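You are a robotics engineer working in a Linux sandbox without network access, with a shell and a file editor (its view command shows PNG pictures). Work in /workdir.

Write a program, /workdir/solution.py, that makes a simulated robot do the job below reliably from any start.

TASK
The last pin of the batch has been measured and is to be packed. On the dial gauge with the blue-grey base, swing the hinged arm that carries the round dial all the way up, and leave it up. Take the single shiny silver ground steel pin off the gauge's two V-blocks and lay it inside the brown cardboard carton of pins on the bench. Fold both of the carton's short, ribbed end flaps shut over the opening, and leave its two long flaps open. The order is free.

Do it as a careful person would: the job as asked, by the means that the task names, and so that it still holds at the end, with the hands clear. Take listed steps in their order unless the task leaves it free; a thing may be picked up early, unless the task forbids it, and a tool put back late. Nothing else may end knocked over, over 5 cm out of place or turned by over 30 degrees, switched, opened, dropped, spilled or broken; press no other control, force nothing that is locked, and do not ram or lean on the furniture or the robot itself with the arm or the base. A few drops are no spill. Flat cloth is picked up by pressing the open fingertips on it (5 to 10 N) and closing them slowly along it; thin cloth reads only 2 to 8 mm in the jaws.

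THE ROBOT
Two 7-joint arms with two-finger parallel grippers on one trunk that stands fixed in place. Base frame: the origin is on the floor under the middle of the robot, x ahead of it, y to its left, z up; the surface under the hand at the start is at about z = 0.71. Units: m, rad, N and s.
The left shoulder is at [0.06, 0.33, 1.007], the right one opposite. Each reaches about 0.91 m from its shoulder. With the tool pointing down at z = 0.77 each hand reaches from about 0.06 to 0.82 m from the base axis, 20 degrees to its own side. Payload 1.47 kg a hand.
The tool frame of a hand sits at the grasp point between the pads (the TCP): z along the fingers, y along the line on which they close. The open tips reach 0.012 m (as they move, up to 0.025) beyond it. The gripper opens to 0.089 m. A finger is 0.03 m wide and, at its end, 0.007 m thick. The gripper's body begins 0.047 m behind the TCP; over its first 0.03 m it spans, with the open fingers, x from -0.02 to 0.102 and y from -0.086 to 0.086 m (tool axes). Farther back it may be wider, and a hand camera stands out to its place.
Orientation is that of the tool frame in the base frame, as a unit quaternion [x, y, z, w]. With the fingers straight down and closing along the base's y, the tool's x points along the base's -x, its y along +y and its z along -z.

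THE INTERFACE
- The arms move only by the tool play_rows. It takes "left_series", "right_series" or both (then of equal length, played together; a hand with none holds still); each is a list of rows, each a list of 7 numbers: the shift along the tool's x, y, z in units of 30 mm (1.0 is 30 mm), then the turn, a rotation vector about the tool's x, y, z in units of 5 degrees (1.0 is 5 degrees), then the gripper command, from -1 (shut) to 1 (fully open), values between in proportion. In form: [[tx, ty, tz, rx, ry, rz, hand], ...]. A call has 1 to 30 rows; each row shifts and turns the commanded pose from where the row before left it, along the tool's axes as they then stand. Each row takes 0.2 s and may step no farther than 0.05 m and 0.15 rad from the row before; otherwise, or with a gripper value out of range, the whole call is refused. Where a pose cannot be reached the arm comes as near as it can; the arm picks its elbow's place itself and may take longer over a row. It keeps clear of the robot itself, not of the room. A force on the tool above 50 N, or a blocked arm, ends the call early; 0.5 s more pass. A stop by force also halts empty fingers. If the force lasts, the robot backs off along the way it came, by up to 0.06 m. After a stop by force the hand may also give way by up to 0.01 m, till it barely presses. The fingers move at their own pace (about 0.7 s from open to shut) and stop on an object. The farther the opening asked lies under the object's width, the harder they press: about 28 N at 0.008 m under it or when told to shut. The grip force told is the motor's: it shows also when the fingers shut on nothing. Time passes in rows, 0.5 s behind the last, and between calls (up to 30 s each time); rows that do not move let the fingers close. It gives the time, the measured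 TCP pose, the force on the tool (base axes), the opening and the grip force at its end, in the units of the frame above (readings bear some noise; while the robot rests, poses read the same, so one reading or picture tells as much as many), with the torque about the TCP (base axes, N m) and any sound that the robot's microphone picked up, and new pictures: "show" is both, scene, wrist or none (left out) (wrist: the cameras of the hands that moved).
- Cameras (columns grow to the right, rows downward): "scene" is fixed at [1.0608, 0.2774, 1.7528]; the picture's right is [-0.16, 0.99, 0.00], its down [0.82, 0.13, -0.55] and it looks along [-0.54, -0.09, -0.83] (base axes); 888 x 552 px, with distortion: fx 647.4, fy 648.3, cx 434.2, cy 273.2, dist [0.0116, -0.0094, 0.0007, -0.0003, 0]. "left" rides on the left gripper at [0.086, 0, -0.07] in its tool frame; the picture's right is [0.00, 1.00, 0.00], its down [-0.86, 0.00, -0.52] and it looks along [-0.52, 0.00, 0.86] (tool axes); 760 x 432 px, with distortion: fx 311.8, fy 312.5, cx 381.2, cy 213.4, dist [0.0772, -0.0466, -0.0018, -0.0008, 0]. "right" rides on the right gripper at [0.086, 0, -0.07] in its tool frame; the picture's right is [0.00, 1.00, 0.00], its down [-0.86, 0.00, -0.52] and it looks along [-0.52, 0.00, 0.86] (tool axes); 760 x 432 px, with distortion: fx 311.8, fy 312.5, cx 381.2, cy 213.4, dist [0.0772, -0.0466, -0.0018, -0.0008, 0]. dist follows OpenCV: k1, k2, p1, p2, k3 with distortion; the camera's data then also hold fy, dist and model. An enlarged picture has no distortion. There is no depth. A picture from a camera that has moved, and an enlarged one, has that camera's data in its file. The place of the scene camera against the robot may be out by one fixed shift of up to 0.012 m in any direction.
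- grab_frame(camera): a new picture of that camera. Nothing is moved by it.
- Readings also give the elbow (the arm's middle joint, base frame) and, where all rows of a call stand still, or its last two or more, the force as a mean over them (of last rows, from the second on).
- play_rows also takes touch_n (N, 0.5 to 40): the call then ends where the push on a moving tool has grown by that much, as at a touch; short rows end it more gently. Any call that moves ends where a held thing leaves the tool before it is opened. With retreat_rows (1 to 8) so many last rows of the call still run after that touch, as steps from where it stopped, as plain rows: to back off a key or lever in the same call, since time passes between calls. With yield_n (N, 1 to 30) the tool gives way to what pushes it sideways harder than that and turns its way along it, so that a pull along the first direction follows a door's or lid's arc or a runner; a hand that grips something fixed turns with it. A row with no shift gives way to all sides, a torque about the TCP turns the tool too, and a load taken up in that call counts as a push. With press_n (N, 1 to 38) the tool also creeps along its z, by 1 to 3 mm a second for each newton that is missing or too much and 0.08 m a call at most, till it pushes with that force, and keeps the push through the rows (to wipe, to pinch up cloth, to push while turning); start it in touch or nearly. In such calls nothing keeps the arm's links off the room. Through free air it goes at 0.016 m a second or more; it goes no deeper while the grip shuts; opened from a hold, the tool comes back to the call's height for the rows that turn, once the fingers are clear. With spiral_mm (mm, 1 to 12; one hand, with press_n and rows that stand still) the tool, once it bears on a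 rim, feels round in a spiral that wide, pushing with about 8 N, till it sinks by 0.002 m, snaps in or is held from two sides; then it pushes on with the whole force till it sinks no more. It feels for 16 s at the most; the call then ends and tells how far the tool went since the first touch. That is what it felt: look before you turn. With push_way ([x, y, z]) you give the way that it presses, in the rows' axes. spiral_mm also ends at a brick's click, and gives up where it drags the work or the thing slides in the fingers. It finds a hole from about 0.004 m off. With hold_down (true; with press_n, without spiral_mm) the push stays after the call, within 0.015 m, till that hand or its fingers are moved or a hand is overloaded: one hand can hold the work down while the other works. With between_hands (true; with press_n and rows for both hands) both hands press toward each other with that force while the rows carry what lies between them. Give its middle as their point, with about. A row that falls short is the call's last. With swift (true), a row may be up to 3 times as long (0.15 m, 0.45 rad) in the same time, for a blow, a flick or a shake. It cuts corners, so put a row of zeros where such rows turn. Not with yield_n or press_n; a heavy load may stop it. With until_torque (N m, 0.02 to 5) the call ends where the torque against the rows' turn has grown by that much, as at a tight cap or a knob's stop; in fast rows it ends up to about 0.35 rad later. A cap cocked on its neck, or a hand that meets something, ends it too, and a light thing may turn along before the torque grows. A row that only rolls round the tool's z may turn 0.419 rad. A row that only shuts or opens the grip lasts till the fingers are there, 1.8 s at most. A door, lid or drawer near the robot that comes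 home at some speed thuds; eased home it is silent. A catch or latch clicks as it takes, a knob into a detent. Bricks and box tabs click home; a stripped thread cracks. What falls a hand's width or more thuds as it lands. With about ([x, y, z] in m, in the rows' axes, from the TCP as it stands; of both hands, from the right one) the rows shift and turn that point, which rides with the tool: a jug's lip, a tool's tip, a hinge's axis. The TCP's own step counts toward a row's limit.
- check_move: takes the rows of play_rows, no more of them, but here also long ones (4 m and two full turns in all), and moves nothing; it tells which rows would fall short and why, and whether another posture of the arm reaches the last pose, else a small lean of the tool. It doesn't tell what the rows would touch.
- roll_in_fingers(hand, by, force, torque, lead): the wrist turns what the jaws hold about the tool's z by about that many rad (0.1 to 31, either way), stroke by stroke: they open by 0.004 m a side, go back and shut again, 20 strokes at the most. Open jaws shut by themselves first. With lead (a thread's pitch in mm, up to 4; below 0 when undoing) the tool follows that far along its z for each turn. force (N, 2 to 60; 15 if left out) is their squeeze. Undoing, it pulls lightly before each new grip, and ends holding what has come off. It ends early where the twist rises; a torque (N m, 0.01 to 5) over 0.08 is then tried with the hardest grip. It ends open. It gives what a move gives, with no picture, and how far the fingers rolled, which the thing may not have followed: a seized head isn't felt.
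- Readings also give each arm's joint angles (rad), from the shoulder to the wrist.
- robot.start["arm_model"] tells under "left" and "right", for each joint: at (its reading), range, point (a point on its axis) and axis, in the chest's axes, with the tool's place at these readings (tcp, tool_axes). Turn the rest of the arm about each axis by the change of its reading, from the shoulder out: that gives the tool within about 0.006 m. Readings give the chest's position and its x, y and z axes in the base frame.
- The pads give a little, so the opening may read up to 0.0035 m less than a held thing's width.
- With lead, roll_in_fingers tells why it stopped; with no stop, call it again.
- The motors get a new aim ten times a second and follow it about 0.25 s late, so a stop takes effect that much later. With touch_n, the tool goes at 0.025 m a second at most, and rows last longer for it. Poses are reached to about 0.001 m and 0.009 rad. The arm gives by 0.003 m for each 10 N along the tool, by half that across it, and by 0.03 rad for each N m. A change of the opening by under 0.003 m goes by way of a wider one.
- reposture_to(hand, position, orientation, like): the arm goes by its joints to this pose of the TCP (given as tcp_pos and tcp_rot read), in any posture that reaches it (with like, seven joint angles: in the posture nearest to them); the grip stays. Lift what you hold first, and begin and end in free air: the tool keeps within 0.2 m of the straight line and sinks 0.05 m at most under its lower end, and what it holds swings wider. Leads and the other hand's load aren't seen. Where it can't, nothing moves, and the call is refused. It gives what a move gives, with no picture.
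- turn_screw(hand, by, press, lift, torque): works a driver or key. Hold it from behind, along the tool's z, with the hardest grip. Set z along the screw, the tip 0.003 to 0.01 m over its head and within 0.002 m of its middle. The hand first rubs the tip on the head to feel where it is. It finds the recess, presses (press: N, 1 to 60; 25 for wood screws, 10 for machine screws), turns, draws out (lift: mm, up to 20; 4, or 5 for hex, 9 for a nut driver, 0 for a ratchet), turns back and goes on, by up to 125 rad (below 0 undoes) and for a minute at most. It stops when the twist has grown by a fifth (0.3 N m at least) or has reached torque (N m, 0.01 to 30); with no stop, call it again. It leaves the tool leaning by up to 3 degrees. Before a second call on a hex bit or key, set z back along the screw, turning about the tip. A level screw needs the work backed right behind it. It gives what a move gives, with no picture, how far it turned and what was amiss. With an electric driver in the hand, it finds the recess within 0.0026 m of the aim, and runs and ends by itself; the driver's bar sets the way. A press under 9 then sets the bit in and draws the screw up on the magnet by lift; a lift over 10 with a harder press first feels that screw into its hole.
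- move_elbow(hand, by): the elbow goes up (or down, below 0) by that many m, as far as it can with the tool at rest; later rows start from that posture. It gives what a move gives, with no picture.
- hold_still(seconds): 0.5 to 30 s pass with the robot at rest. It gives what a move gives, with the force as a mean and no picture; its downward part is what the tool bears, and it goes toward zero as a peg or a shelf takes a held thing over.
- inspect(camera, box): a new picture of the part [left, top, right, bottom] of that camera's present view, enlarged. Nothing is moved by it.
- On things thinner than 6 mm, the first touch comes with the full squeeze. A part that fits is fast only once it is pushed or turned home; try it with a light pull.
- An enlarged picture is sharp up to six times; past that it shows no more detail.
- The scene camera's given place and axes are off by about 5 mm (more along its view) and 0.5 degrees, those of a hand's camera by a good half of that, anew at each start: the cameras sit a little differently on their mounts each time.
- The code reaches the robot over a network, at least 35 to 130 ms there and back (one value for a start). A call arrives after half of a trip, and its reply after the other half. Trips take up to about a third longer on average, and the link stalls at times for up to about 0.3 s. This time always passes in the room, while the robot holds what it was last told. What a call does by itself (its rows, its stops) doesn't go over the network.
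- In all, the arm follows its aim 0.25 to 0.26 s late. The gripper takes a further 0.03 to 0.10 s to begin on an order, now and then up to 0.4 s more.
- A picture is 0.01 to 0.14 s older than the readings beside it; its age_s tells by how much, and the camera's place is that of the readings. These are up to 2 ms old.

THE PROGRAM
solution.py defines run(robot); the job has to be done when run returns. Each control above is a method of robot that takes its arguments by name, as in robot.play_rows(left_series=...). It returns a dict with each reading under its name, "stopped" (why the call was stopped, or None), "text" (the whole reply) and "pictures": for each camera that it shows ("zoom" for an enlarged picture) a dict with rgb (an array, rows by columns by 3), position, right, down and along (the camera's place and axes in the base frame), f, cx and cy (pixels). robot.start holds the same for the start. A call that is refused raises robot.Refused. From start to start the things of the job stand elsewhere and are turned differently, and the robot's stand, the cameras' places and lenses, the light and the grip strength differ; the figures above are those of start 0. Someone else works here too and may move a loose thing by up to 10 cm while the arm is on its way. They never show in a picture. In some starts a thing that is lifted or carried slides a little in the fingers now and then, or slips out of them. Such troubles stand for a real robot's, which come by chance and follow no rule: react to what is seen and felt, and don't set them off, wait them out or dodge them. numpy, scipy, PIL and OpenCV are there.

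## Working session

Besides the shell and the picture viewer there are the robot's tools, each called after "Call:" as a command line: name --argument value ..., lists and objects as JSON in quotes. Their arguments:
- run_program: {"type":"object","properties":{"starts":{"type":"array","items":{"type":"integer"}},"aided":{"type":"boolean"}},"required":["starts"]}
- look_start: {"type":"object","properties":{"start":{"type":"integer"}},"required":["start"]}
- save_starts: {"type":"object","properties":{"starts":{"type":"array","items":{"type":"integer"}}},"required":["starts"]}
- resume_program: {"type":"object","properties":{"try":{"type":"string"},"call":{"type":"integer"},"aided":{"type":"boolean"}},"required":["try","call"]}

Start 0 reads:
time_s: 0.0
left_tcp_pos: [0.3412, 0.615, 1.1547]
left_tcp_rot: [0.0, 1.0, 0.0, 0.0]
left_ft_force: [-0.2, -0.3, 0.2]
left_ft_torque: [0.04, 0.02, -0.01]
left_gripper_width: 0.0889
left_grasp_force: 0.0
left_joint angles: [-0.815, -0.22, 0.019, 1.733, 0.003, 1.628, 2.346]
left_elbow: [0.0521, 0.3197, 1.3014]
right_tcp_pos: [0.3698, -0.129, 1.107]
right_tcp_rot: [0.0, 1.0, 0.0, 0.0]
right_ft_force: [0.7, -0.8, -0.4]
right_ft_torque: [0.0, 0.03, -0.01]
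right_gripper_width: 0.0889
right_grasp_force: 0.0
right_joint angles: [0.986, -0.382, -0.321, 1.997, -0.119, 1.511, -2.449]
right_elbow: [0.0384, -0.3925, 1.2948]
chest position: [0.0003, 0.0, 1.0069]
chest axes: [[1.0, 0.0, 0.0], [0.0, 1.0, 0.0], [0.0, 0.0, 1.0]]
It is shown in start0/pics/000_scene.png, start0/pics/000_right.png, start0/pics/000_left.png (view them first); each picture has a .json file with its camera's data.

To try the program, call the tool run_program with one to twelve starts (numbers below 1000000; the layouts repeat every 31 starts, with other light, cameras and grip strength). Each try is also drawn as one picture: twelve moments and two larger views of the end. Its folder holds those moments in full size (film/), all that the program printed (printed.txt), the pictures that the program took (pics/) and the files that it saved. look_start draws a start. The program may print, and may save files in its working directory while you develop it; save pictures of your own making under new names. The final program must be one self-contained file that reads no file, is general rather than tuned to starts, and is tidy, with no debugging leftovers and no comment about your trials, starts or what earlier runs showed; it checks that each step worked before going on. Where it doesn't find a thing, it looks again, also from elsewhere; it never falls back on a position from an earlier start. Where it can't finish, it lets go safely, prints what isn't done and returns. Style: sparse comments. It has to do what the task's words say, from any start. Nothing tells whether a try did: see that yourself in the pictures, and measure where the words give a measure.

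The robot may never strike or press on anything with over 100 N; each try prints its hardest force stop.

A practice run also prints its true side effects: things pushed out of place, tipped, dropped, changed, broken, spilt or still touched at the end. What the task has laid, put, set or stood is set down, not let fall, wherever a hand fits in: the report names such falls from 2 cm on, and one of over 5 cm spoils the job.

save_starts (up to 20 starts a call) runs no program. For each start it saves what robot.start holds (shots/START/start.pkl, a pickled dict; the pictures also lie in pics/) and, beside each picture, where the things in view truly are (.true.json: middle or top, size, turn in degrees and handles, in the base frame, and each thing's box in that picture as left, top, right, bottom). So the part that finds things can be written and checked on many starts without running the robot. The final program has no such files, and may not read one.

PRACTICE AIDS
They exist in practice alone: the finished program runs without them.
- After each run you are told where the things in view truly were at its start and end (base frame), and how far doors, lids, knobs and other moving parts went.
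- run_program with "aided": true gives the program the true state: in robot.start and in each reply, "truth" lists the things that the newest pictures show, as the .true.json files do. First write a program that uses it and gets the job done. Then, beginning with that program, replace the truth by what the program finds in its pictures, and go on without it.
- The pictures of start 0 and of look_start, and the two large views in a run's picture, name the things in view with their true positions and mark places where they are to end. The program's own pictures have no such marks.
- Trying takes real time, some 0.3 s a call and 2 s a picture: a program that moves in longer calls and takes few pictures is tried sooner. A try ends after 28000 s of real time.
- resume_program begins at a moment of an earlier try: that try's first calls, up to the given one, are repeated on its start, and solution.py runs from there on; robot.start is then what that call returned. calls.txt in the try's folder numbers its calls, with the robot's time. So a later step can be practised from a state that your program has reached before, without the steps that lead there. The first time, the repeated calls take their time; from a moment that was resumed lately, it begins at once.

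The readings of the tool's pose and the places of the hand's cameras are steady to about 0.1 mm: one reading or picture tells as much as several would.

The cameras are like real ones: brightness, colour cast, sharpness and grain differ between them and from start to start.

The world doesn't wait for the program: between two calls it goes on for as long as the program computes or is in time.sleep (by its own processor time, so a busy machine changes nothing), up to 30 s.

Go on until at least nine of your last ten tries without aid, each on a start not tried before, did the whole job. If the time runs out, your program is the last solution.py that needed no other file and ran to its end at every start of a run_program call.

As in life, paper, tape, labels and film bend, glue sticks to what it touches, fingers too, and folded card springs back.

```bash
cd /workdir; ls -laR . | head -50; cat start0/pics/*.json
```

```text
.:
total 16
drwxr-xr-x  4 agent agent 4096 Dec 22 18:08 .
drwxr-xr-x 22 root  root  4096 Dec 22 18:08 ..
drwxr-xr-x  2 agent agent 4096 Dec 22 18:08 pics
drwxr-xr-x  3 agent agent 4096 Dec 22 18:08 start0

./pics:
total 8
drwxr-xr-x 2 agent agent 4096 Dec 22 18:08 .
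drwxr-xr-x 4 agent agent 4096 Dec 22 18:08 ..

./start0:
total 12
drwxr-xr-x 3 agent agent 4096 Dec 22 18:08 .
drwxr-xr-x 4 agent agent 4096 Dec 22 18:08 ..
drwxr-xr-x 2 agent agent 4096 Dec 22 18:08 pics

./start0/pics:
total 1396
drwxr-xr-x 2 agent agent   4096 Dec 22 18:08 .
drwxr-xr-x 3 agent agent   4096 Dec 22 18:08 ..
-rw-r--r-- 1 agent agent    274 Jan  1  1970 000_left.json
-rw-r--r-- 1 agent agent 370512 Jan  1  1970 000_left.png
-rw-r--r-- 1 agent agent    274 Jan  1  1970 000_right.json
-rw-r--r-- 1 agent agent 416595 Jan  1  1970 000_right.png
-rw-r--r-- 1 agent agent    276 Jan  1  1970 000_scene.json
-rw-r--r-- 1 agent agent 616750 Jan  1  1970 000_scene.png
{"position": [0.2546, 0.616, 1.2245], "right": [0.0003, 1.0, 0.0004], "down": [0.8564, -0.0005, 0.5163], "along": [0.5163, 0.0003, -0.8564], "f": 311.8, "cx": 381.2, "cy": 213.4, "fy": 312.5, "dist": [0.0772, -0.0466, -0.0018, -0.0008, 0], "model": "radial", "age_s": 0.036}{"position": [0.2832, -0.1291, 1.1773], "right": [0.0004, 1.0, 0.0002], "down": [0.8564, -0.0005, 0.5162], "along": [0.5162, -0.0, -0.8564], "f": 311.8, "cx": 381.2, "cy": 213.4, "fy": 312.5, "dist": [0.0772, -0.0466, -0.0018, -0.0008, 0], "model": "radial", "age_s": 0.026}{"position": [1.0608, 0.2774, 1.7528], "right": [-0.1601, 0.9871, 0.0], "down": [0.8233, 0.1335, -0.5517], "along": [-0.5446, -0.0883, -0.834], "f": 647.4, "cx": 434.2, "cy": 273.2, "fy": 648.3, "dist": [0.0116, -0.0094, 0.0007, -0.0003, 0], "model": "radial", "age_s": 0.089}
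```

View /workdir/start0/pics/000_scene.png

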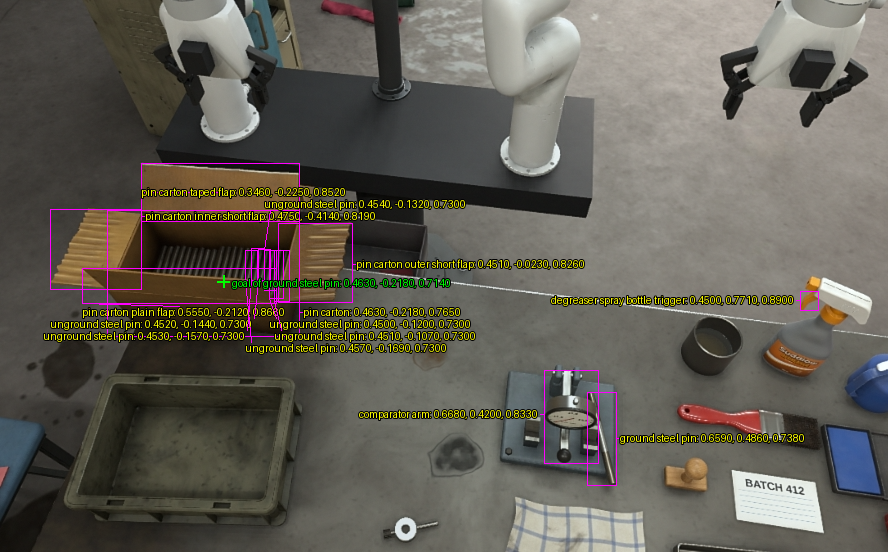

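View /workdir/start0/pics/000_right.png

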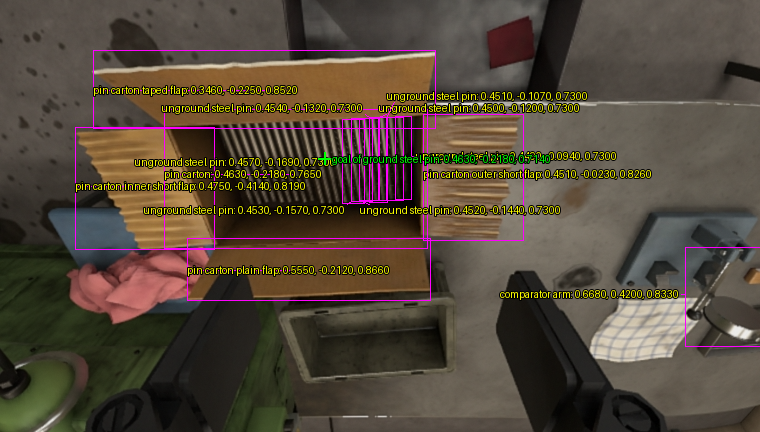

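View /workdir/start0/pics/000_left.png

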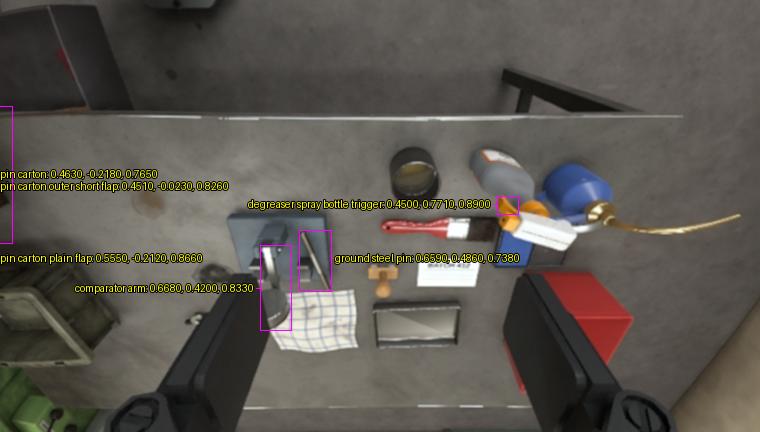

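Call:
save_starts --starts '[0,1,2,3,4,5,6,7,8,9,10,11,12,13,14,15,16,17,18,19]'

```text
shots/0: start.pkl, pics/000_scene.true.json, pics/000_right.true.json, pics/000_left.true.json
shots/1: start.pkl, pics/000_scene.true.json, pics/000_right.true.json, pics/000_left.true.json
shots/2: start.pkl, pics/000_scene.true.json, pics/000_right.true.json, pics/000_left.true.json
shots/3: start.pkl, pics/000_scene.true.json, pics/000_right.true.json, pics/000_left.true.json
shots/4: start.pkl, pics/000_scene.true.json, pics/000_right.true.json, pics/000_left.true.json
shots/5: start.pkl, pics/000_scene.true.json, pics/000_right.true.json, pics/000_left.true.json
shots/6: start.pkl, pics/000_scene.true.json, pics/000_right.true.json, pics/000_left.true.json
shots/7: start.pkl, pics/000_scene.true.json, pics/000_right.true.json, pics/000_left.true.json
shots/8: start.pkl, pics/000_scene.true.json, pics/000_right.true.json, pics/000_left.true.json
shots/9: start.pkl, pics/000_scene.true.json, pics/000_right.true.json, pics/000_left.true.json
shots/10: start.pkl, pics/000_scene.true.json, pics/000_right.true.json, pics/000_left.true.json
shots/11: start.pkl, pics/000_scene.true.json, pics/000_right.true.json, pics/000_left.true.json
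shots/12: start.pkl, pics/000_scene.true.json, pics/000_right.true.json, pics/000_left.true.json
shots/13: start.pkl, pics/000_scene.true.json, pics/000_right.true.json, pics/000_left.true.json
shots/14: start.pkl, pics/000_scene.true.json, pics/000_right.true.json, pics/000_left.true.json
shots/15: start.pkl, pics/000_scene.true.json, pics/000_right.true.json, pics/000_left.true.json
shots/16: start.pkl, pics/000_scene.true.json, pics/000_right.true.json, pics/000_left.true.json
shots/17: start.pkl, pics/000_scene.true.json, pics/000_right.true.json, pics/000_left.true.json
shots/18: start.pkl, pics/000_scene.true.json, pics/000_right.true.json, pics/000_left.true.json
shots/19: start.pkl, pics/000_scene.true.json, pics/000_right.true.json, pics/000_left.true.json
```

Call:
look_start --start 1

```text
time_s: 0.0
left_tcp_pos: [0.3473, 0.6089, 1.1088]
left_tcp_rot: [0.0, 1.0, 0.0, 0.0]
left_ft_force: [-0.8, -0.5, 0.0]
left_ft_torque: [-0.03, 0.0, -0.03]
left_gripper_width: 0.0887
left_grasp_force: 0.0
left_joint angles: [-0.935, -0.257, 0.14, 1.899, 0.035, 1.497, 2.339]
left_elbow: [0.0524, 0.3052, 1.3036]
right_tcp_pos: [0.3568, -0.1614, 1.1238]
right_tcp_rot: [0.0, 1.0, 0.0, 0.0]
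right_ft_force: [0.5, 0.4, 0.6]
right_ft_torque: [-0.01, 0.01, 0.0]
right_gripper_width: 0.0889
right_grasp_force: 0.0
right_joint angles: [1.138, -0.506, -0.442, 2.009, -0.209, 1.595, -2.402]
right_elbow: [0.0379, -0.4287, 1.2855]
chest position: [-0.0001, 0.0001, 1.0072]
chest axes: [[1.0, 0.0, 0.0], [0.0, 1.0, 0.0], [0.0, 0.0, 1.0]]
pictures: runs/002_start1/pics/000_scene.png, runs/002_start1/pics/000_right.png, runs/002_start1/pics/000_left.png
```

Call:
save_starts --starts '[20,21,22,23,24,25,26,27,28,29,30]'

```text
shots/20: start.pkl, pics/000_scene.true.json, pics/000_right.true.json, pics/000_left.true.json
shots/21: start.pkl, pics/000_scene.true.json, pics/000_right.true.json, pics/000_left.true.json
shots/22: start.pkl, pics/000_scene.true.json, pics/000_right.true.json, pics/000_left.true.json
shots/23: start.pkl, pics/000_scene.true.json, pics/000_right.true.json, pics/000_left.true.json
shots/24: start.pkl, pics/000_scene.true.json, pics/000_right.true.json, pics/000_left.true.json
shots/25: start.pkl, pics/000_scene.true.json, pics/000_right.true.json, pics/000_left.true.json
shots/26: start.pkl, pics/000_scene.true.json, pics/000_right.true.json, pics/000_left.true.json
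shots/27: start.pkl, pics/000_scene.true.json, pics/000_right.true.json, pics/000_left.true.json
shots/28: start.pkl, pics/000_scene.true.json, pics/000_right.true.json, pics/000_left.true.json
shots/29: start.pkl, pics/000_scene.true.json, pics/000_right.true.json, pics/000_left.true.json
shots/30: start.pkl, pics/000_scene.true.json, pics/000_right.true.json, pics/000_left.true.json
```

```bash
cd /workdir; ls -R shots/0; cat shots/0/pics/000_scene.true.json; echo; python3 -c "
import pickle
d=pickle.load(open('shots/0/start.pkl','rb'))
for k,v in d.items():
    if k=='pictures':
        for c,p in v.items(): print(c,{a:(b if a!='rgb' else b.shape) for a,b in p.items()})
    else: print(k,v)
"; nproc; free -g; python3 -c "import cv2,scipy,numpy;print(cv2.__version__,scipy.__version__,numpy.__version__)"; pip list 2>/dev/null
```

```text
shots/0:
pics
start.pkl

shots/0/pics:
000_left.json
000_left.png
000_left.true.json
000_right.json
000_right.png
000_right.true.json
000_scene.json
000_scene.png
000_scene.true.json
{"time_s": 0.0, "things": [{"name": "comparator arm", "centre": [0.668, 0.42, 0.833], "handles": [[0.718, 0.42, 0.794]], "moves": "turns", "axis": [0.0, -1.0, 0.0], "pivot": [0.585, 0.42, 0.792], "now": -0.0, "shut_open": [0.0, 100.0], "box": [544, 370, 598, 463]}, {"name": "ground steel pin", "centre": [0.659, 0.486, 0.738], "size": [0.15, 0.012, 0.012], "yaw": -166.0, "tilt": 0, "foot_top_z": [0.732, 0.744], "box": [587, 392, 616, 485]}, {"name": "pin carton", "top": [0.463, -0.218, 0.714], "size": [0.282, 0.164], "yaw": -87.0}, {"name": "pin carton outer short flap", "centre": [0.451, -0.023, 0.826], "handles": [[0.449, 0.017, 0.833]], "moves": "turns", "axis": [-1.0, -0.06, 0.0], "pivot": [0.454, -0.074, 0.818], "now": 170.2, "shut_open": [0.0, 140.0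], "box": [278, 223, 352, 302]}, {"name": "pin carton inner short flap", "centre": [0.475, -0.414, 0.819], "handles": [[0.477, -0.454, 0.821]], "moves": "turns", "axis": [1.0, 0.06, 0.0], "pivot": [0.472, -0.362, 0.818], "now": 178.2, "shut_open": [0.0, 140.0], "box": [50, 209, 141, 289]}, {"name": "pin carton taped flap", "centre": [0.346, -0.225, 0.852], "handles": [[0.322, -0.226, 0.875]], "moves": "turns", "axis": [0.06, -1.0, 0.0], "pivot": [0.378, -0.223, 0.822], "now": 136.2, "shut_open": [0.0, 140.0], "box": [141, 163, 299, 221]}, {"name": "pin carton plain flap", "centre": [0.555, -0.212, 0.866], "handles": [[0.56, -0.212, 0.898]], "moves": "turns", "axis": [-0.06, 1.0, 0.0], "pivot": [0.548, -0.213, 0.822], "now": 99.0, "shut_open": [0.0, 140.0], "box": [82, 268, 276, 303]}, {"name": "degreaser spray bottle trigger", "centre": [0.45, 0.771, 0.89], "handles": [[0.447, 0.765, 0.885]], "moves": "turns", "axis": [0.94, -0.34, 0.0], "pivot": [0.451, 0.775, 0.913], "now": -0.0, "shut_open": [0.0, 20.0], "box": [800, 291, 818, 310]}, {"name": "pin carton", "centre": [0.463, -0.218, 0.765], "size": [0.292, 0.174, 0.11], "yaw": -87.0, "tilt": 0, "foot_top_z": [0.71, 0.82], "box": [107, 210, 299, 336]}, {"name": "unground steel pin", "centre": [0.45, -0.12, 0.73], "size": [0.15, 0.012, 0.012], "yaw": 7.0, "tilt": 0, "foot_top_z": [0.724, 0.736], "box": [269, 250, 283, 298]}, {"name": "unground steel pin", "centre": [0.452, -0.144, 0.73], "size": [0.15, 0.012, 0.012], "yaw": 7.0, "tilt": 0, "foot_top_z": [0.724, 0.736], "box": [258, 249, 270, 281]}, {"name": "unground steel pin", "centre": [0.451, -0.107, 0.73], "size": [0.15, 0.012, 0.012], "yaw": 7.0, "tilt": 0, "foot_top_z": [0.724, 0.736], "box": [274, 250, 289, 301]}, {"name": "unground steel pin", "centre": [0.454,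 -0.132, 0.73], "size": [0.15, 0.012, 0.012], "yaw": 7.0, "tilt": 1, "foot_top_z": [0.724, 0.736], "box": [264, 250, 276, 290]}, {"name": "unground steel pin", "centre": [0.449, -0.094, 0.73], "size": [0.15, 0.012, 0.012], "yaw": 7.0, "tilt": 3, "foot_top_z": [0.724, 0.737]}, {"name": "unground steel pin", "centre": [0.453, -0.157, 0.73], "size": [0.15, 0.012, 0.012], "yaw": 7.0, "tilt": 0, "foot_top_z": [0.724, 0.736], "box": [251, 248, 264, 280]}, {"name": "unground steel pin", "centre": [0.457, -0.169, 0.73], "size": [0.15, 0.012, 0.012], "yaw": 7.0, "tilt": 0, "foot_top_z": [0.724, 0.736], "box": [245, 250, 257, 280]}]}
stopped None
text time_s: 0.0
left_tcp_pos: [0.3412, 0.615, 1.1547]
left_tcp_rot: [0.0, 1.0, 0.0, 0.0]
left_ft_force: [-0.2, -0.3, 0.2]
left_ft_torque: [0.04, 0.02, -0.01]
left_gripper_width: 0.0889
left_grasp_force: 0.0
left_joint angles: [-0.815, -0.22, 0.019, 1.733, 0.003, 1.628, 2.346]
left_elbow: [0.0521, 0.3197, 1.3014]
right_tcp_pos: [0.3698, -0.129, 1.107]
right_tcp_rot: [0.0, 1.0, 0.0, 0.0]
right_ft_force: [0.7, -0.8, -0.4]
right_ft_torque: [0.0, 0.03, -0.01]
right_gripper_width: 0.0889
right_grasp_force: 0.0
right_joint angles: [0.986, -0.382, -0.321, 1.997, -0.119, 1.511, -2.449]
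right_elbow: [0.0384, -0.3925, 1.2948]
chest position: [0.0003, 0.0, 1.0069]
chest axes: [[1.0, 0.0, 0.0], [0.0, 1.0, 0.0], [0.0, 0.0, 1.0]]
time_s 0.0
left_tcp_pos [0.3412, 0.615, 1.1547]
left_tcp_rot [0.0, 1.0, 0.0, 0.0]
left_ft_force [-0.2, -0.3, 0.2]
left_ft_torque [0.04, 0.02, -0.01]
left_gripper_width 0.0889
left_grasp_force 0.0
left_joint angles [-0.815, -0.22, 0.019, 1.733, 0.003, 1.628, 2.346]
left_elbow [0.0521, 0.3197, 1.3014]
right_tcp_pos [0.3698, -0.129, 1.107]
right_tcp_rot [0.0, 1.0, 0.0, 0.0]
right_ft_force [0.7, -0.8, -0.4]
right_ft_torque [0.0, 0.03, -0.01]
right_gripper_width 0.0889
right_grasp_force 0.0
right_joint angles [0.986, -0.382, -0.321, 1.997, -0.119, 1.511, -2.449]
right_elbow [0.0384, -0.3925, 1.2948]
chest position [0.0003, 0.0, 1.0069]
chest axes [[1.0, 0.0, 0.0], [0.0, 1.0, 0.0], [0.0, 0.0, 1.0]]
scene {'position': array([1.0608, 0.2774, 1.7528]), 'right': array([-0.1601,  0.9871,  0.    ]), 'down': array([ 0.8233,  0.1335, -0.5517]), 'along': array([-0.5446, -0.0883, -0.834 ]), 'f': 647.4, 'cx': 434.2, 'cy': 273.2, 'fy': 648.3, 'dist': array([ 0.0116, -0.0094,  0.0007, -0.0003,  0.    ]), 'model': 'radial', 'age_s': 0.089, 'rgb': (552, 888, 3)}
right {'position': array([ 0.2832, -0.1291,  1.1773]), 'right': array([4.e-04, 1.e+00, 2.e-04]), 'down': array([ 8.564e-01, -5.000e-04,  5.162e-01]), 'along': array([ 0.5162, -0.    , -0.8564]), 'f': 311.8, 'cx': 381.2, 'cy': 213.4, 'fy': 312.5, 'dist': array([ 0.0772, -0.0466, -0.0018, -0.0008,  0.    ]), 'model': 'radial', 'age_s': 0.026, 'rgb': (432, 760, 3)}
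left {'position': array([0.2546, 0.616 , 1.2245]), 'right': array([3.e-04, 1.e+00, 4.e-04]), 'down': array([ 8.564e-01, -5.000e-04,  5.163e-01]), 'along': array([ 5.163e-01,  3.000e-04, -8.564e-01]), 'f': 311.8, 'cx': 381.2, 'cy': 213.4, 'fy': 312.5, 'dist': array([ 0.0772, -0.0466, -0.0018, -0.0008,  0.    ]), 'model': 'radial', 'age_s': 0.036, 'rgb': (432, 760, 3)}
arm_model {'left': {'at': [-0.81455, -0.22078, 0.0185, 1.73346, 0.00401, 1.62874, 2.34537], 'range': [[-3.05433, 3.05433], [-2.02458, 2.05949], [-3.05433, 3.05433], [-0.05236, 3.15905], [-3.05433, 3.05433], [-1.65806, 3.10669], [-3.05433, 3.05433]], 'point': [[0.06, 0.33, 0.0], [0.06, 0.33, 0.0], [0.016, 0.2833, 0.2859], [0.0518, 0.3199, 0.2974], [0.2881, 0.5609, 0.3946], [0.2881, 0.5609, 0.3946], [0.3412, 0.6152, 0.2976]], 'axis': [[0.0, 0.0, -1.0], [-0.7274, 0.6862, 0.0], [0.1503, 0.1593, -0.9757], [-0.7149, 0.6993, 0.0041], [-0.6983, -0.7135, -0.058], [-0.7147, 0.6994, 0.0], [0.0, 0.0, 1.0]], 'slides': [False, False, False, False, False, False, False], 'tcp': [0.3412, 0.6152, 0.1478], 'tool_axes': [[-1.0, 0.0001, 0.0], [0.0001, 1.0, 0.0], [0.0, 0.0, -1.0]]}, 'right': {'at': [0.98611, -0.38293, -0.32166, 1.99596, -0.11868, 1.51111, -2.44817], 'range': [[-3.05433, 3.05433], [-2.02458, 2.05949], [-3.05433, 3.05433], [-0.05236, 3.15905], [-3.05433, 3.05433], [-1.65806, 3.10669], [-3.05433, 3.05433]], 'point': [[0.06, -0.33, 0.0], [0.06, -0.33, 0.0], [-0.0004, -0.4213, 0.2718], [0.0389, -0.3919, 0.2904], [0.3113, -0.1775, 0.3468], [0.3113, -0.1775, 0.3468], [0.3697, -0.129, 0.2498]], 'axis': [[0.0, 0.0, 1.0], [-0.8339, 0.552, 0.0], [-0.2062, -0.3116, 0.9276], [-0.6292, 0.7682, 0.1182], [0.7678, 0.638, -0.0597], [-0.6391, 0.7691, -0.0001], [0.0, -0.0001, -1.0]], 'slides': [False, False, False, False, False, False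, False], 'tcp': [0.3697, -0.129, 0.1], 'tool_axes': [[-1.0, 0.0, 0.0], [0.0, 1.0, -0.0001], [0.0, -0.0001, -1.0]]}}
2
               total        used        free      shared  buff/cache   available
Mem:               3           0           3           0           0           3
Swap:              0           0           0
4.12.0 1.16.1 2.3.5
```

View /workdir/runs/002_start1/pics/000_scene.png

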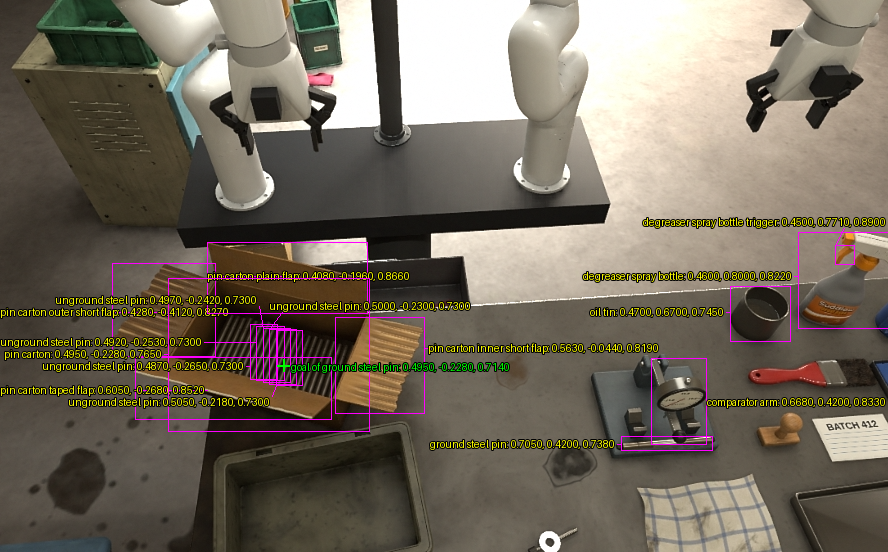

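```bash
cd /workdir; cat > tab.py <<'E'
import json,pickle
for s in range(31):
    T={}
    for c in ['scene','left','right']:
        for t in json.load(open(f'shots/{s}/pics/000_{c}.true.json'))['things']:
            n=t['name']+('_top' if 'top' in t else '')
            T.setdefault(n,t)
    d=pickle.load(open(f'shots/{s}/start.pkl','rb'))
    a=T.get('comparator arm',{});p=T.get('ground steel pin',{});c=T.get('pin carton',{})
    print(s,'arm',a.get('pivot'),a.get('axis'),a.get('now'),'pin',p.get('centre'),p.get('yaw'),p.get('tilt'),'cart',c.get('centre'),c.get('yaw'),c.get('size'),[T.get('pin carton '+k+' flap',{}).get('now') for k in['outer short','inner short','taped','plain']],d['left_tcp_pos'],d['right_tcp_pos'])
names=set()
for s in range(31):
    for c in ['scene','left','right']:
        for t in json.load(open(f'shots/{s}/pics/000_{c}.true.json'))['things']: names.add(t['name'])
print(names)
E
python3 tab.py
python3 - <<'E'
import cv2,numpy as np
for k in range(4):
    ims=[]
    for s in range(k*8,min(31,k*8+8)):
        im=cv2.imread(f'/workdir/shots/{s}/pics/000_scene.png'); cv2.putText(im,str(s),(10,40),0,1.3,(0,255,255),2); ims.append(im)
    while len(ims)<8: ims.append(ims[0]*0)
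    cv2.imwrite(f'/workdir/pics/m{k}.png',np.vstack([np.hstack(ims[i:i+2]) for i in range(0,8,2)]))
E
```

```text
0 arm [0.585, 0.42, 0.792] [0.0, -1.0, 0.0] -0.0 pin [0.659, 0.486, 0.738] -166.0 0 cart [0.463, -0.218, 0.765] -87.0 [0.292, 0.174, 0.11] [170.2, 178.2, 136.2, 99.0] [0.3412, 0.615, 1.1547] [0.3698, -0.129, 1.107]
1 arm [0.585, 0.42, 0.792] [0.0, -1.0, 0.0] -0.0 pin [0.705, 0.42, 0.738] -90.0 0 cart [0.495, -0.228, 0.765] 70.0 [0.292, 0.174, 0.11] [170.2, 178.2, 136.2, 99.0] [0.3473, 0.6089, 1.1088] [0.3568, -0.1614, 1.1238]
2 arm [0.585, 0.37, 0.792] [0.0, -1.0, 0.0] -0.0 pin [0.613, 0.365, 0.802] -88.0 0 cart [0.551, -0.222, 0.765] -88.0 [0.292, 0.174, 0.11] [170.0, 178.0, 136.0, 99.0] [0.3554, 0.6006, 1.1405] [0.3603, -0.1532, 1.1432]
3 arm [0.585, 0.32, 0.792] [0.0, -1.0, 0.0] -0.0 pin [0.628, 0.354, 0.738] -96.0 0 cart [0.546, -0.145, 0.765] -87.0 [0.292, 0.174, 0.11] [170.2, 178.2, 136.2, 99.0] [0.339, 0.6174, 1.0855] [0.4292, -0.1737, 1.0599]
4 arm [0.685, 0.42, 0.792] [0.0, -1.0, 0.0] -0.0 pin [0.726, 0.438, 0.738] -114.0 0 cart [0.586, -0.153, 0.765] 95.0 [0.292, 0.174, 0.11] [170.2, 178.2, 136.2, 99.0] [0.326, 0.6296, 1.0918] [0.3734, -0.118, 1.0789]
5 arm [0.535, 0.47, 0.792] [0.0, -1.0, 0.0] -0.0 pin [0.655, 0.47, 0.738] -90.0 0 cart [0.494, -0.074, 0.765] -90.0 [0.292, 0.174, 0.11] [170.2, 178.2, 136.2, 99.0] [0.3642, 0.2859, 1.135] [0.378, -0.1019, 1.1351]
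6 arm [0.535, 0.42, 0.792] [0.0, -1.0, 0.0] -0.0 pin [0.613, 0.438, 0.738] 154.0 0 cart [0.43, -0.067, 0.765] 92.0 [0.292, 0.174, 0.11] [170.2, 178.2, 136.2, 99.0] [0.374, 0.2727, 1.1611] [0.4613, -0.0362, 1.1156]
7 arm [0.635, 0.37, 0.792] [0.0, -1.0, 0.0] -0.0 pin [0.673, 0.339, 0.738] -98.0 0 cart [0.558, -0.169, 0.765] -102.0 [0.292, 0.174, 0.11] [170.2, 178.2, 136.2, 99.0] [0.3409, 0.6155, 1.0574] [0.3768, -0.1065, 1.0628]
8 arm [0.535, 0.42, 0.792] [0.0, -1.0, 0.0] -0.0 pin [0.59, 0.501, 0.738] -178.0 0 cart [0.465, -0.197, 0.765] -90.0 [0.292, 0.174, 0.11] [170.2, 178.2, 136.2, 99.0] [0.3326, 0.6234, 1.1023] [0.3705, -0.1271, 1.1144]
9 arm [0.635, 0.07, 0.792] [0.0, -1.0, 0.0] -0.0 pin [0.649, 0.037, 0.738] 54.0 0 cart None None None [170.2, 178.2, 136.2, 99.0] [0.4426, 0.4484, 1.087] [0.3634, -0.426, 1.1608]
10 arm [0.585, 0.47, 0.792] [0.0, -1.0, 0.0] -0.0 pin [0.622, 0.442, 0.738] -107.0 0 cart [0.494, -0.115, 0.765] 174.0 [0.292, 0.174, 0.11] [170.2, 178.2, 136.2, 99.0] [0.3028, 0.6487, 1.0558] [0.4987, -0.0859, 1.1015]
11 arm [0.585, 0.37, 0.792] [0.0, -1.0, 0.0] -0.0 pin [0.705, 0.37, 0.738] -90.0 0 cart [0.517, -0.192, 0.765] 73.0 [0.292, 0.174, 0.11] [170.2, 178.2, 136.2, 99.0] [0.3453, 0.6109, 1.1103] [0.3708, -0.1264, 1.1539]
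12 arm [0.585, 0.47, 0.792] [0.0, -1.0, 0.0] -0.0 pin [0.705, 0.47, 0.738] -90.0 0 cart [0.548, -0.065, 0.765] 93.0 [0.292, 0.174, 0.11] [170.2, 178.2, 136.2, 99.0] [0.286, 0.6606, 1.1231] [0.3807, -0.0917, 1.1552]
13 arm [0.585, 0.37, 0.792] [0.0, -1.0, 0.0] -0.0 pin [0.666, 0.367, 0.738] 41.0 0 cart [0.534, -0.189, 0.765] -91.0 [0.292, 0.174, 0.11] [170.2, 178.2, 136.2, 99.0] [0.3447, 0.6118, 1.115] [0.368, -0.1339, 1.0846]
14 arm [0.535, 0.42, 0.792] [0.0, -1.0, 0.0] -0.0 pin [0.655, 0.42, 0.738] -90.0 0 cart [0.449, -0.188, 0.765] 107.0 [0.292, 0.174, 0.11] [170.2, 178.2, 136.2, 99.0] [0.3325, 0.6236, 1.0874] [0.3625, -0.1483, 1.1323]
15 arm [0.585, 0.42, 0.792] [0.0, -1.0, 0.0] -0.0 pin [0.705, 0.42, 0.738] -90.0 0 cart [0.509, -0.06, 0.765] -80.0 [0.292, 0.174, 0.11] [170.2, 178.2, 136.2, 99.0] [0.292, 0.6564, 1.0712] [0.3766, -0.1075, 1.1608]
16 arm [0.635, 0.37, 0.792] [0.0, -1.0, 0.0] -0.0 pin [0.68, 0.355, 0.738] -76.0 0 cart [0.549, -0.151, 0.765] 111.0 [0.292, 0.174, 0.11] [170.2, 178.2, 136.2, 99.0] [0.3341, 0.6222, 1.105] [0.3689, -0.1309, 1.145]
17 arm [0.585, 0.42, 0.792] [0.0, -1.0, 0.0] -0.0 pin [0.705, 0.42, 0.738] -90.0 0 cart [0.488, -0.092, 0.765] -71.0 [0.292, 0.174, 0.11] [170.2, 178.2, 136.2, 99.0] [0.302, 0.6492, 1.1034] [0.3864, -0.0633, 1.0954]
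18 arm [0.535, 0.42, 0.792] [0.0, -1.0, 0.0] -0.0 pin [0.655, 0.42, 0.738] -90.0 0 cart [0.423, -0.189, 0.765] -82.0 [0.292, 0.174, 0.11] [170.2, 178.2, 136.2, 99.0] [0.4142, 0.2065, 1.0665] [0.3645, -0.1431, 1.1367]
19 arm [0.535, 0.42, 0.792] [0.0, -1.0, 0.0] -0.0 pin [0.655, 0.42, 0.738] -90.0 0 cart None None None [170.2, 178.2, 136.2, 99.0] [0.3448, 0.6116, 1.0862] [0.368, -0.1337, 1.1612]
20 arm [0.535, 0.37, 0.792] [0.0, -1.0, 0.0] -0.0 pin [0.607, 0.376, 0.738] 31.0 0 cart [0.501, -0.222, 0.765] -88.0 [0.292, 0.174, 0.11] [170.0, 178.0, 136.0, 99.0] [0.4374, 0.1508, 1.0691] [0.3645, -0.1437, 1.0795]
21 arm [0.735, 0.47, 0.792] [0.0, -1.0, 0.0] -0.0 pin [0.766, 0.447, 0.738] -100.0 0 cart None None None [170.2, 178.2, 136.2, 99.0] [0.3267, 0.629, 1.1619] [0.3801, -0.0943, 1.0905]
22 arm [0.535, 0.37, 0.792] [0.0, -1.0, 0.0] -0.0 pin [0.578, 0.34, 0.738] 82.0 0 cart [0.472, -0.265, 0.765] -93.0 [0.292, 0.174, 0.11] [170.2, 178.2, 136.2, 99.0] [0.3776, 0.1037, 1.1323] [0.4426, -0.2462, 1.0747]
23 arm [0.585, 0.32, 0.792] [0.0, -1.0, 0.0] -0.0 pin [0.611, 0.305, 0.738] 98.0 0 cart [0.5, -0.216, 0.765] 112.0 [0.292, 0.174, 0.11] [170.2, 178.2, 136.2, 99.0] [0.4515, 0.6665, 1.0704] [0.4165, -0.2019, 1.091]
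24 arm [0.635, 0.42, 0.792] [0.0, -1.0, 0.0] -0.0 pin [0.704, 0.495, 0.738] 6.0 0 cart [0.601, -0.172, 0.765] -88.0 [0.292, 0.174, 0.11] [170.0, 178.0, 136.0, 99.0] [0.3298, 0.626, 1.0826] [0.3822, -0.085, 1.059]
25 arm [0.585, 0.42, 0.792] [0.0, -1.0, 0.0] -0.0 pin [0.62, 0.402, 0.738] 96.0 0 cart [0.514, -0.233, 0.765] 72.0 [0.292, 0.174, 0.11] [170.2, 178.2, 136.2, 99.0] [0.3649, 0.1415, 1.1213] [0.4135, -0.2081, 1.0885]
26 arm [0.535, 0.42, 0.792] [0.0, -1.0, 0.0] -0.0 pin [0.655, 0.42, 0.738] -90.0 0 cart [0.467, -0.045, 0.765] -96.0 [0.292, 0.174, 0.11] [170.2, 178.2, 136.2, 99.0] [0.3572, 0.2941, 1.1464] [0.3863, -0.0651, 1.0596]
27 arm [0.585, 0.47, 0.792] [0.0, -1.0, 0.0] -0.0 pin [0.648, 0.496, 0.738] 161.0 0 cart [0.476, -0.175, 0.765] 93.0 [0.292, 0.174, 0.11] [170.2, 178.2, 136.2, 99.0] [0.3176, 0.6367, 1.0993] [0.3815, -0.0892, 1.1096]
28 arm [0.585, 0.42, 0.792] [0.0, -1.0, 0.0] -0.0 pin [0.705, 0.42, 0.738] -90.0 0 cart None None None [170.2, 178.2, 136.2, 99.0] [0.3397, 0.6169, 1.0558] [0.3756, -0.1105, 1.0686]
29 arm [0.585, 0.37, 0.792] [0.0, -1.0, 0.0] -0.0 pin [0.705, 0.37, 0.738] -90.0 0 cart [0.5, -0.134, 0.765] 76.0 [0.292, 0.174, 0.11] [170.2, 178.2, 136.2, 99.0] [0.3263, 0.6293, 1.1195] [0.36, -0.1543, 1.1345]
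30 arm [0.585, 0.42, 0.792] [0.0, -1.0, 0.0] -0.0 pin [0.66, 0.343, 0.738] 175.0 0 cart [0.463, -0.178, 0.765] 79.0 [0.292, 0.174, 0.11] [170.2, 178.2, 136.2, 99.0] [0.3638, 0.1452, 1.1482] [0.3566, -0.1616, 1.148]
{'degreaser spray bottle', 'paint brush', 'unground steel pin', 'comparator arm', 'oil tin', 'ground steel pin', 'pin carton taped flap', 'oil can', 'pin carton plain flap', 'degreaser spray bottle trigger', 'pin carton inner short flap', 'pin carton outer short flap', 'pin carton'}
```

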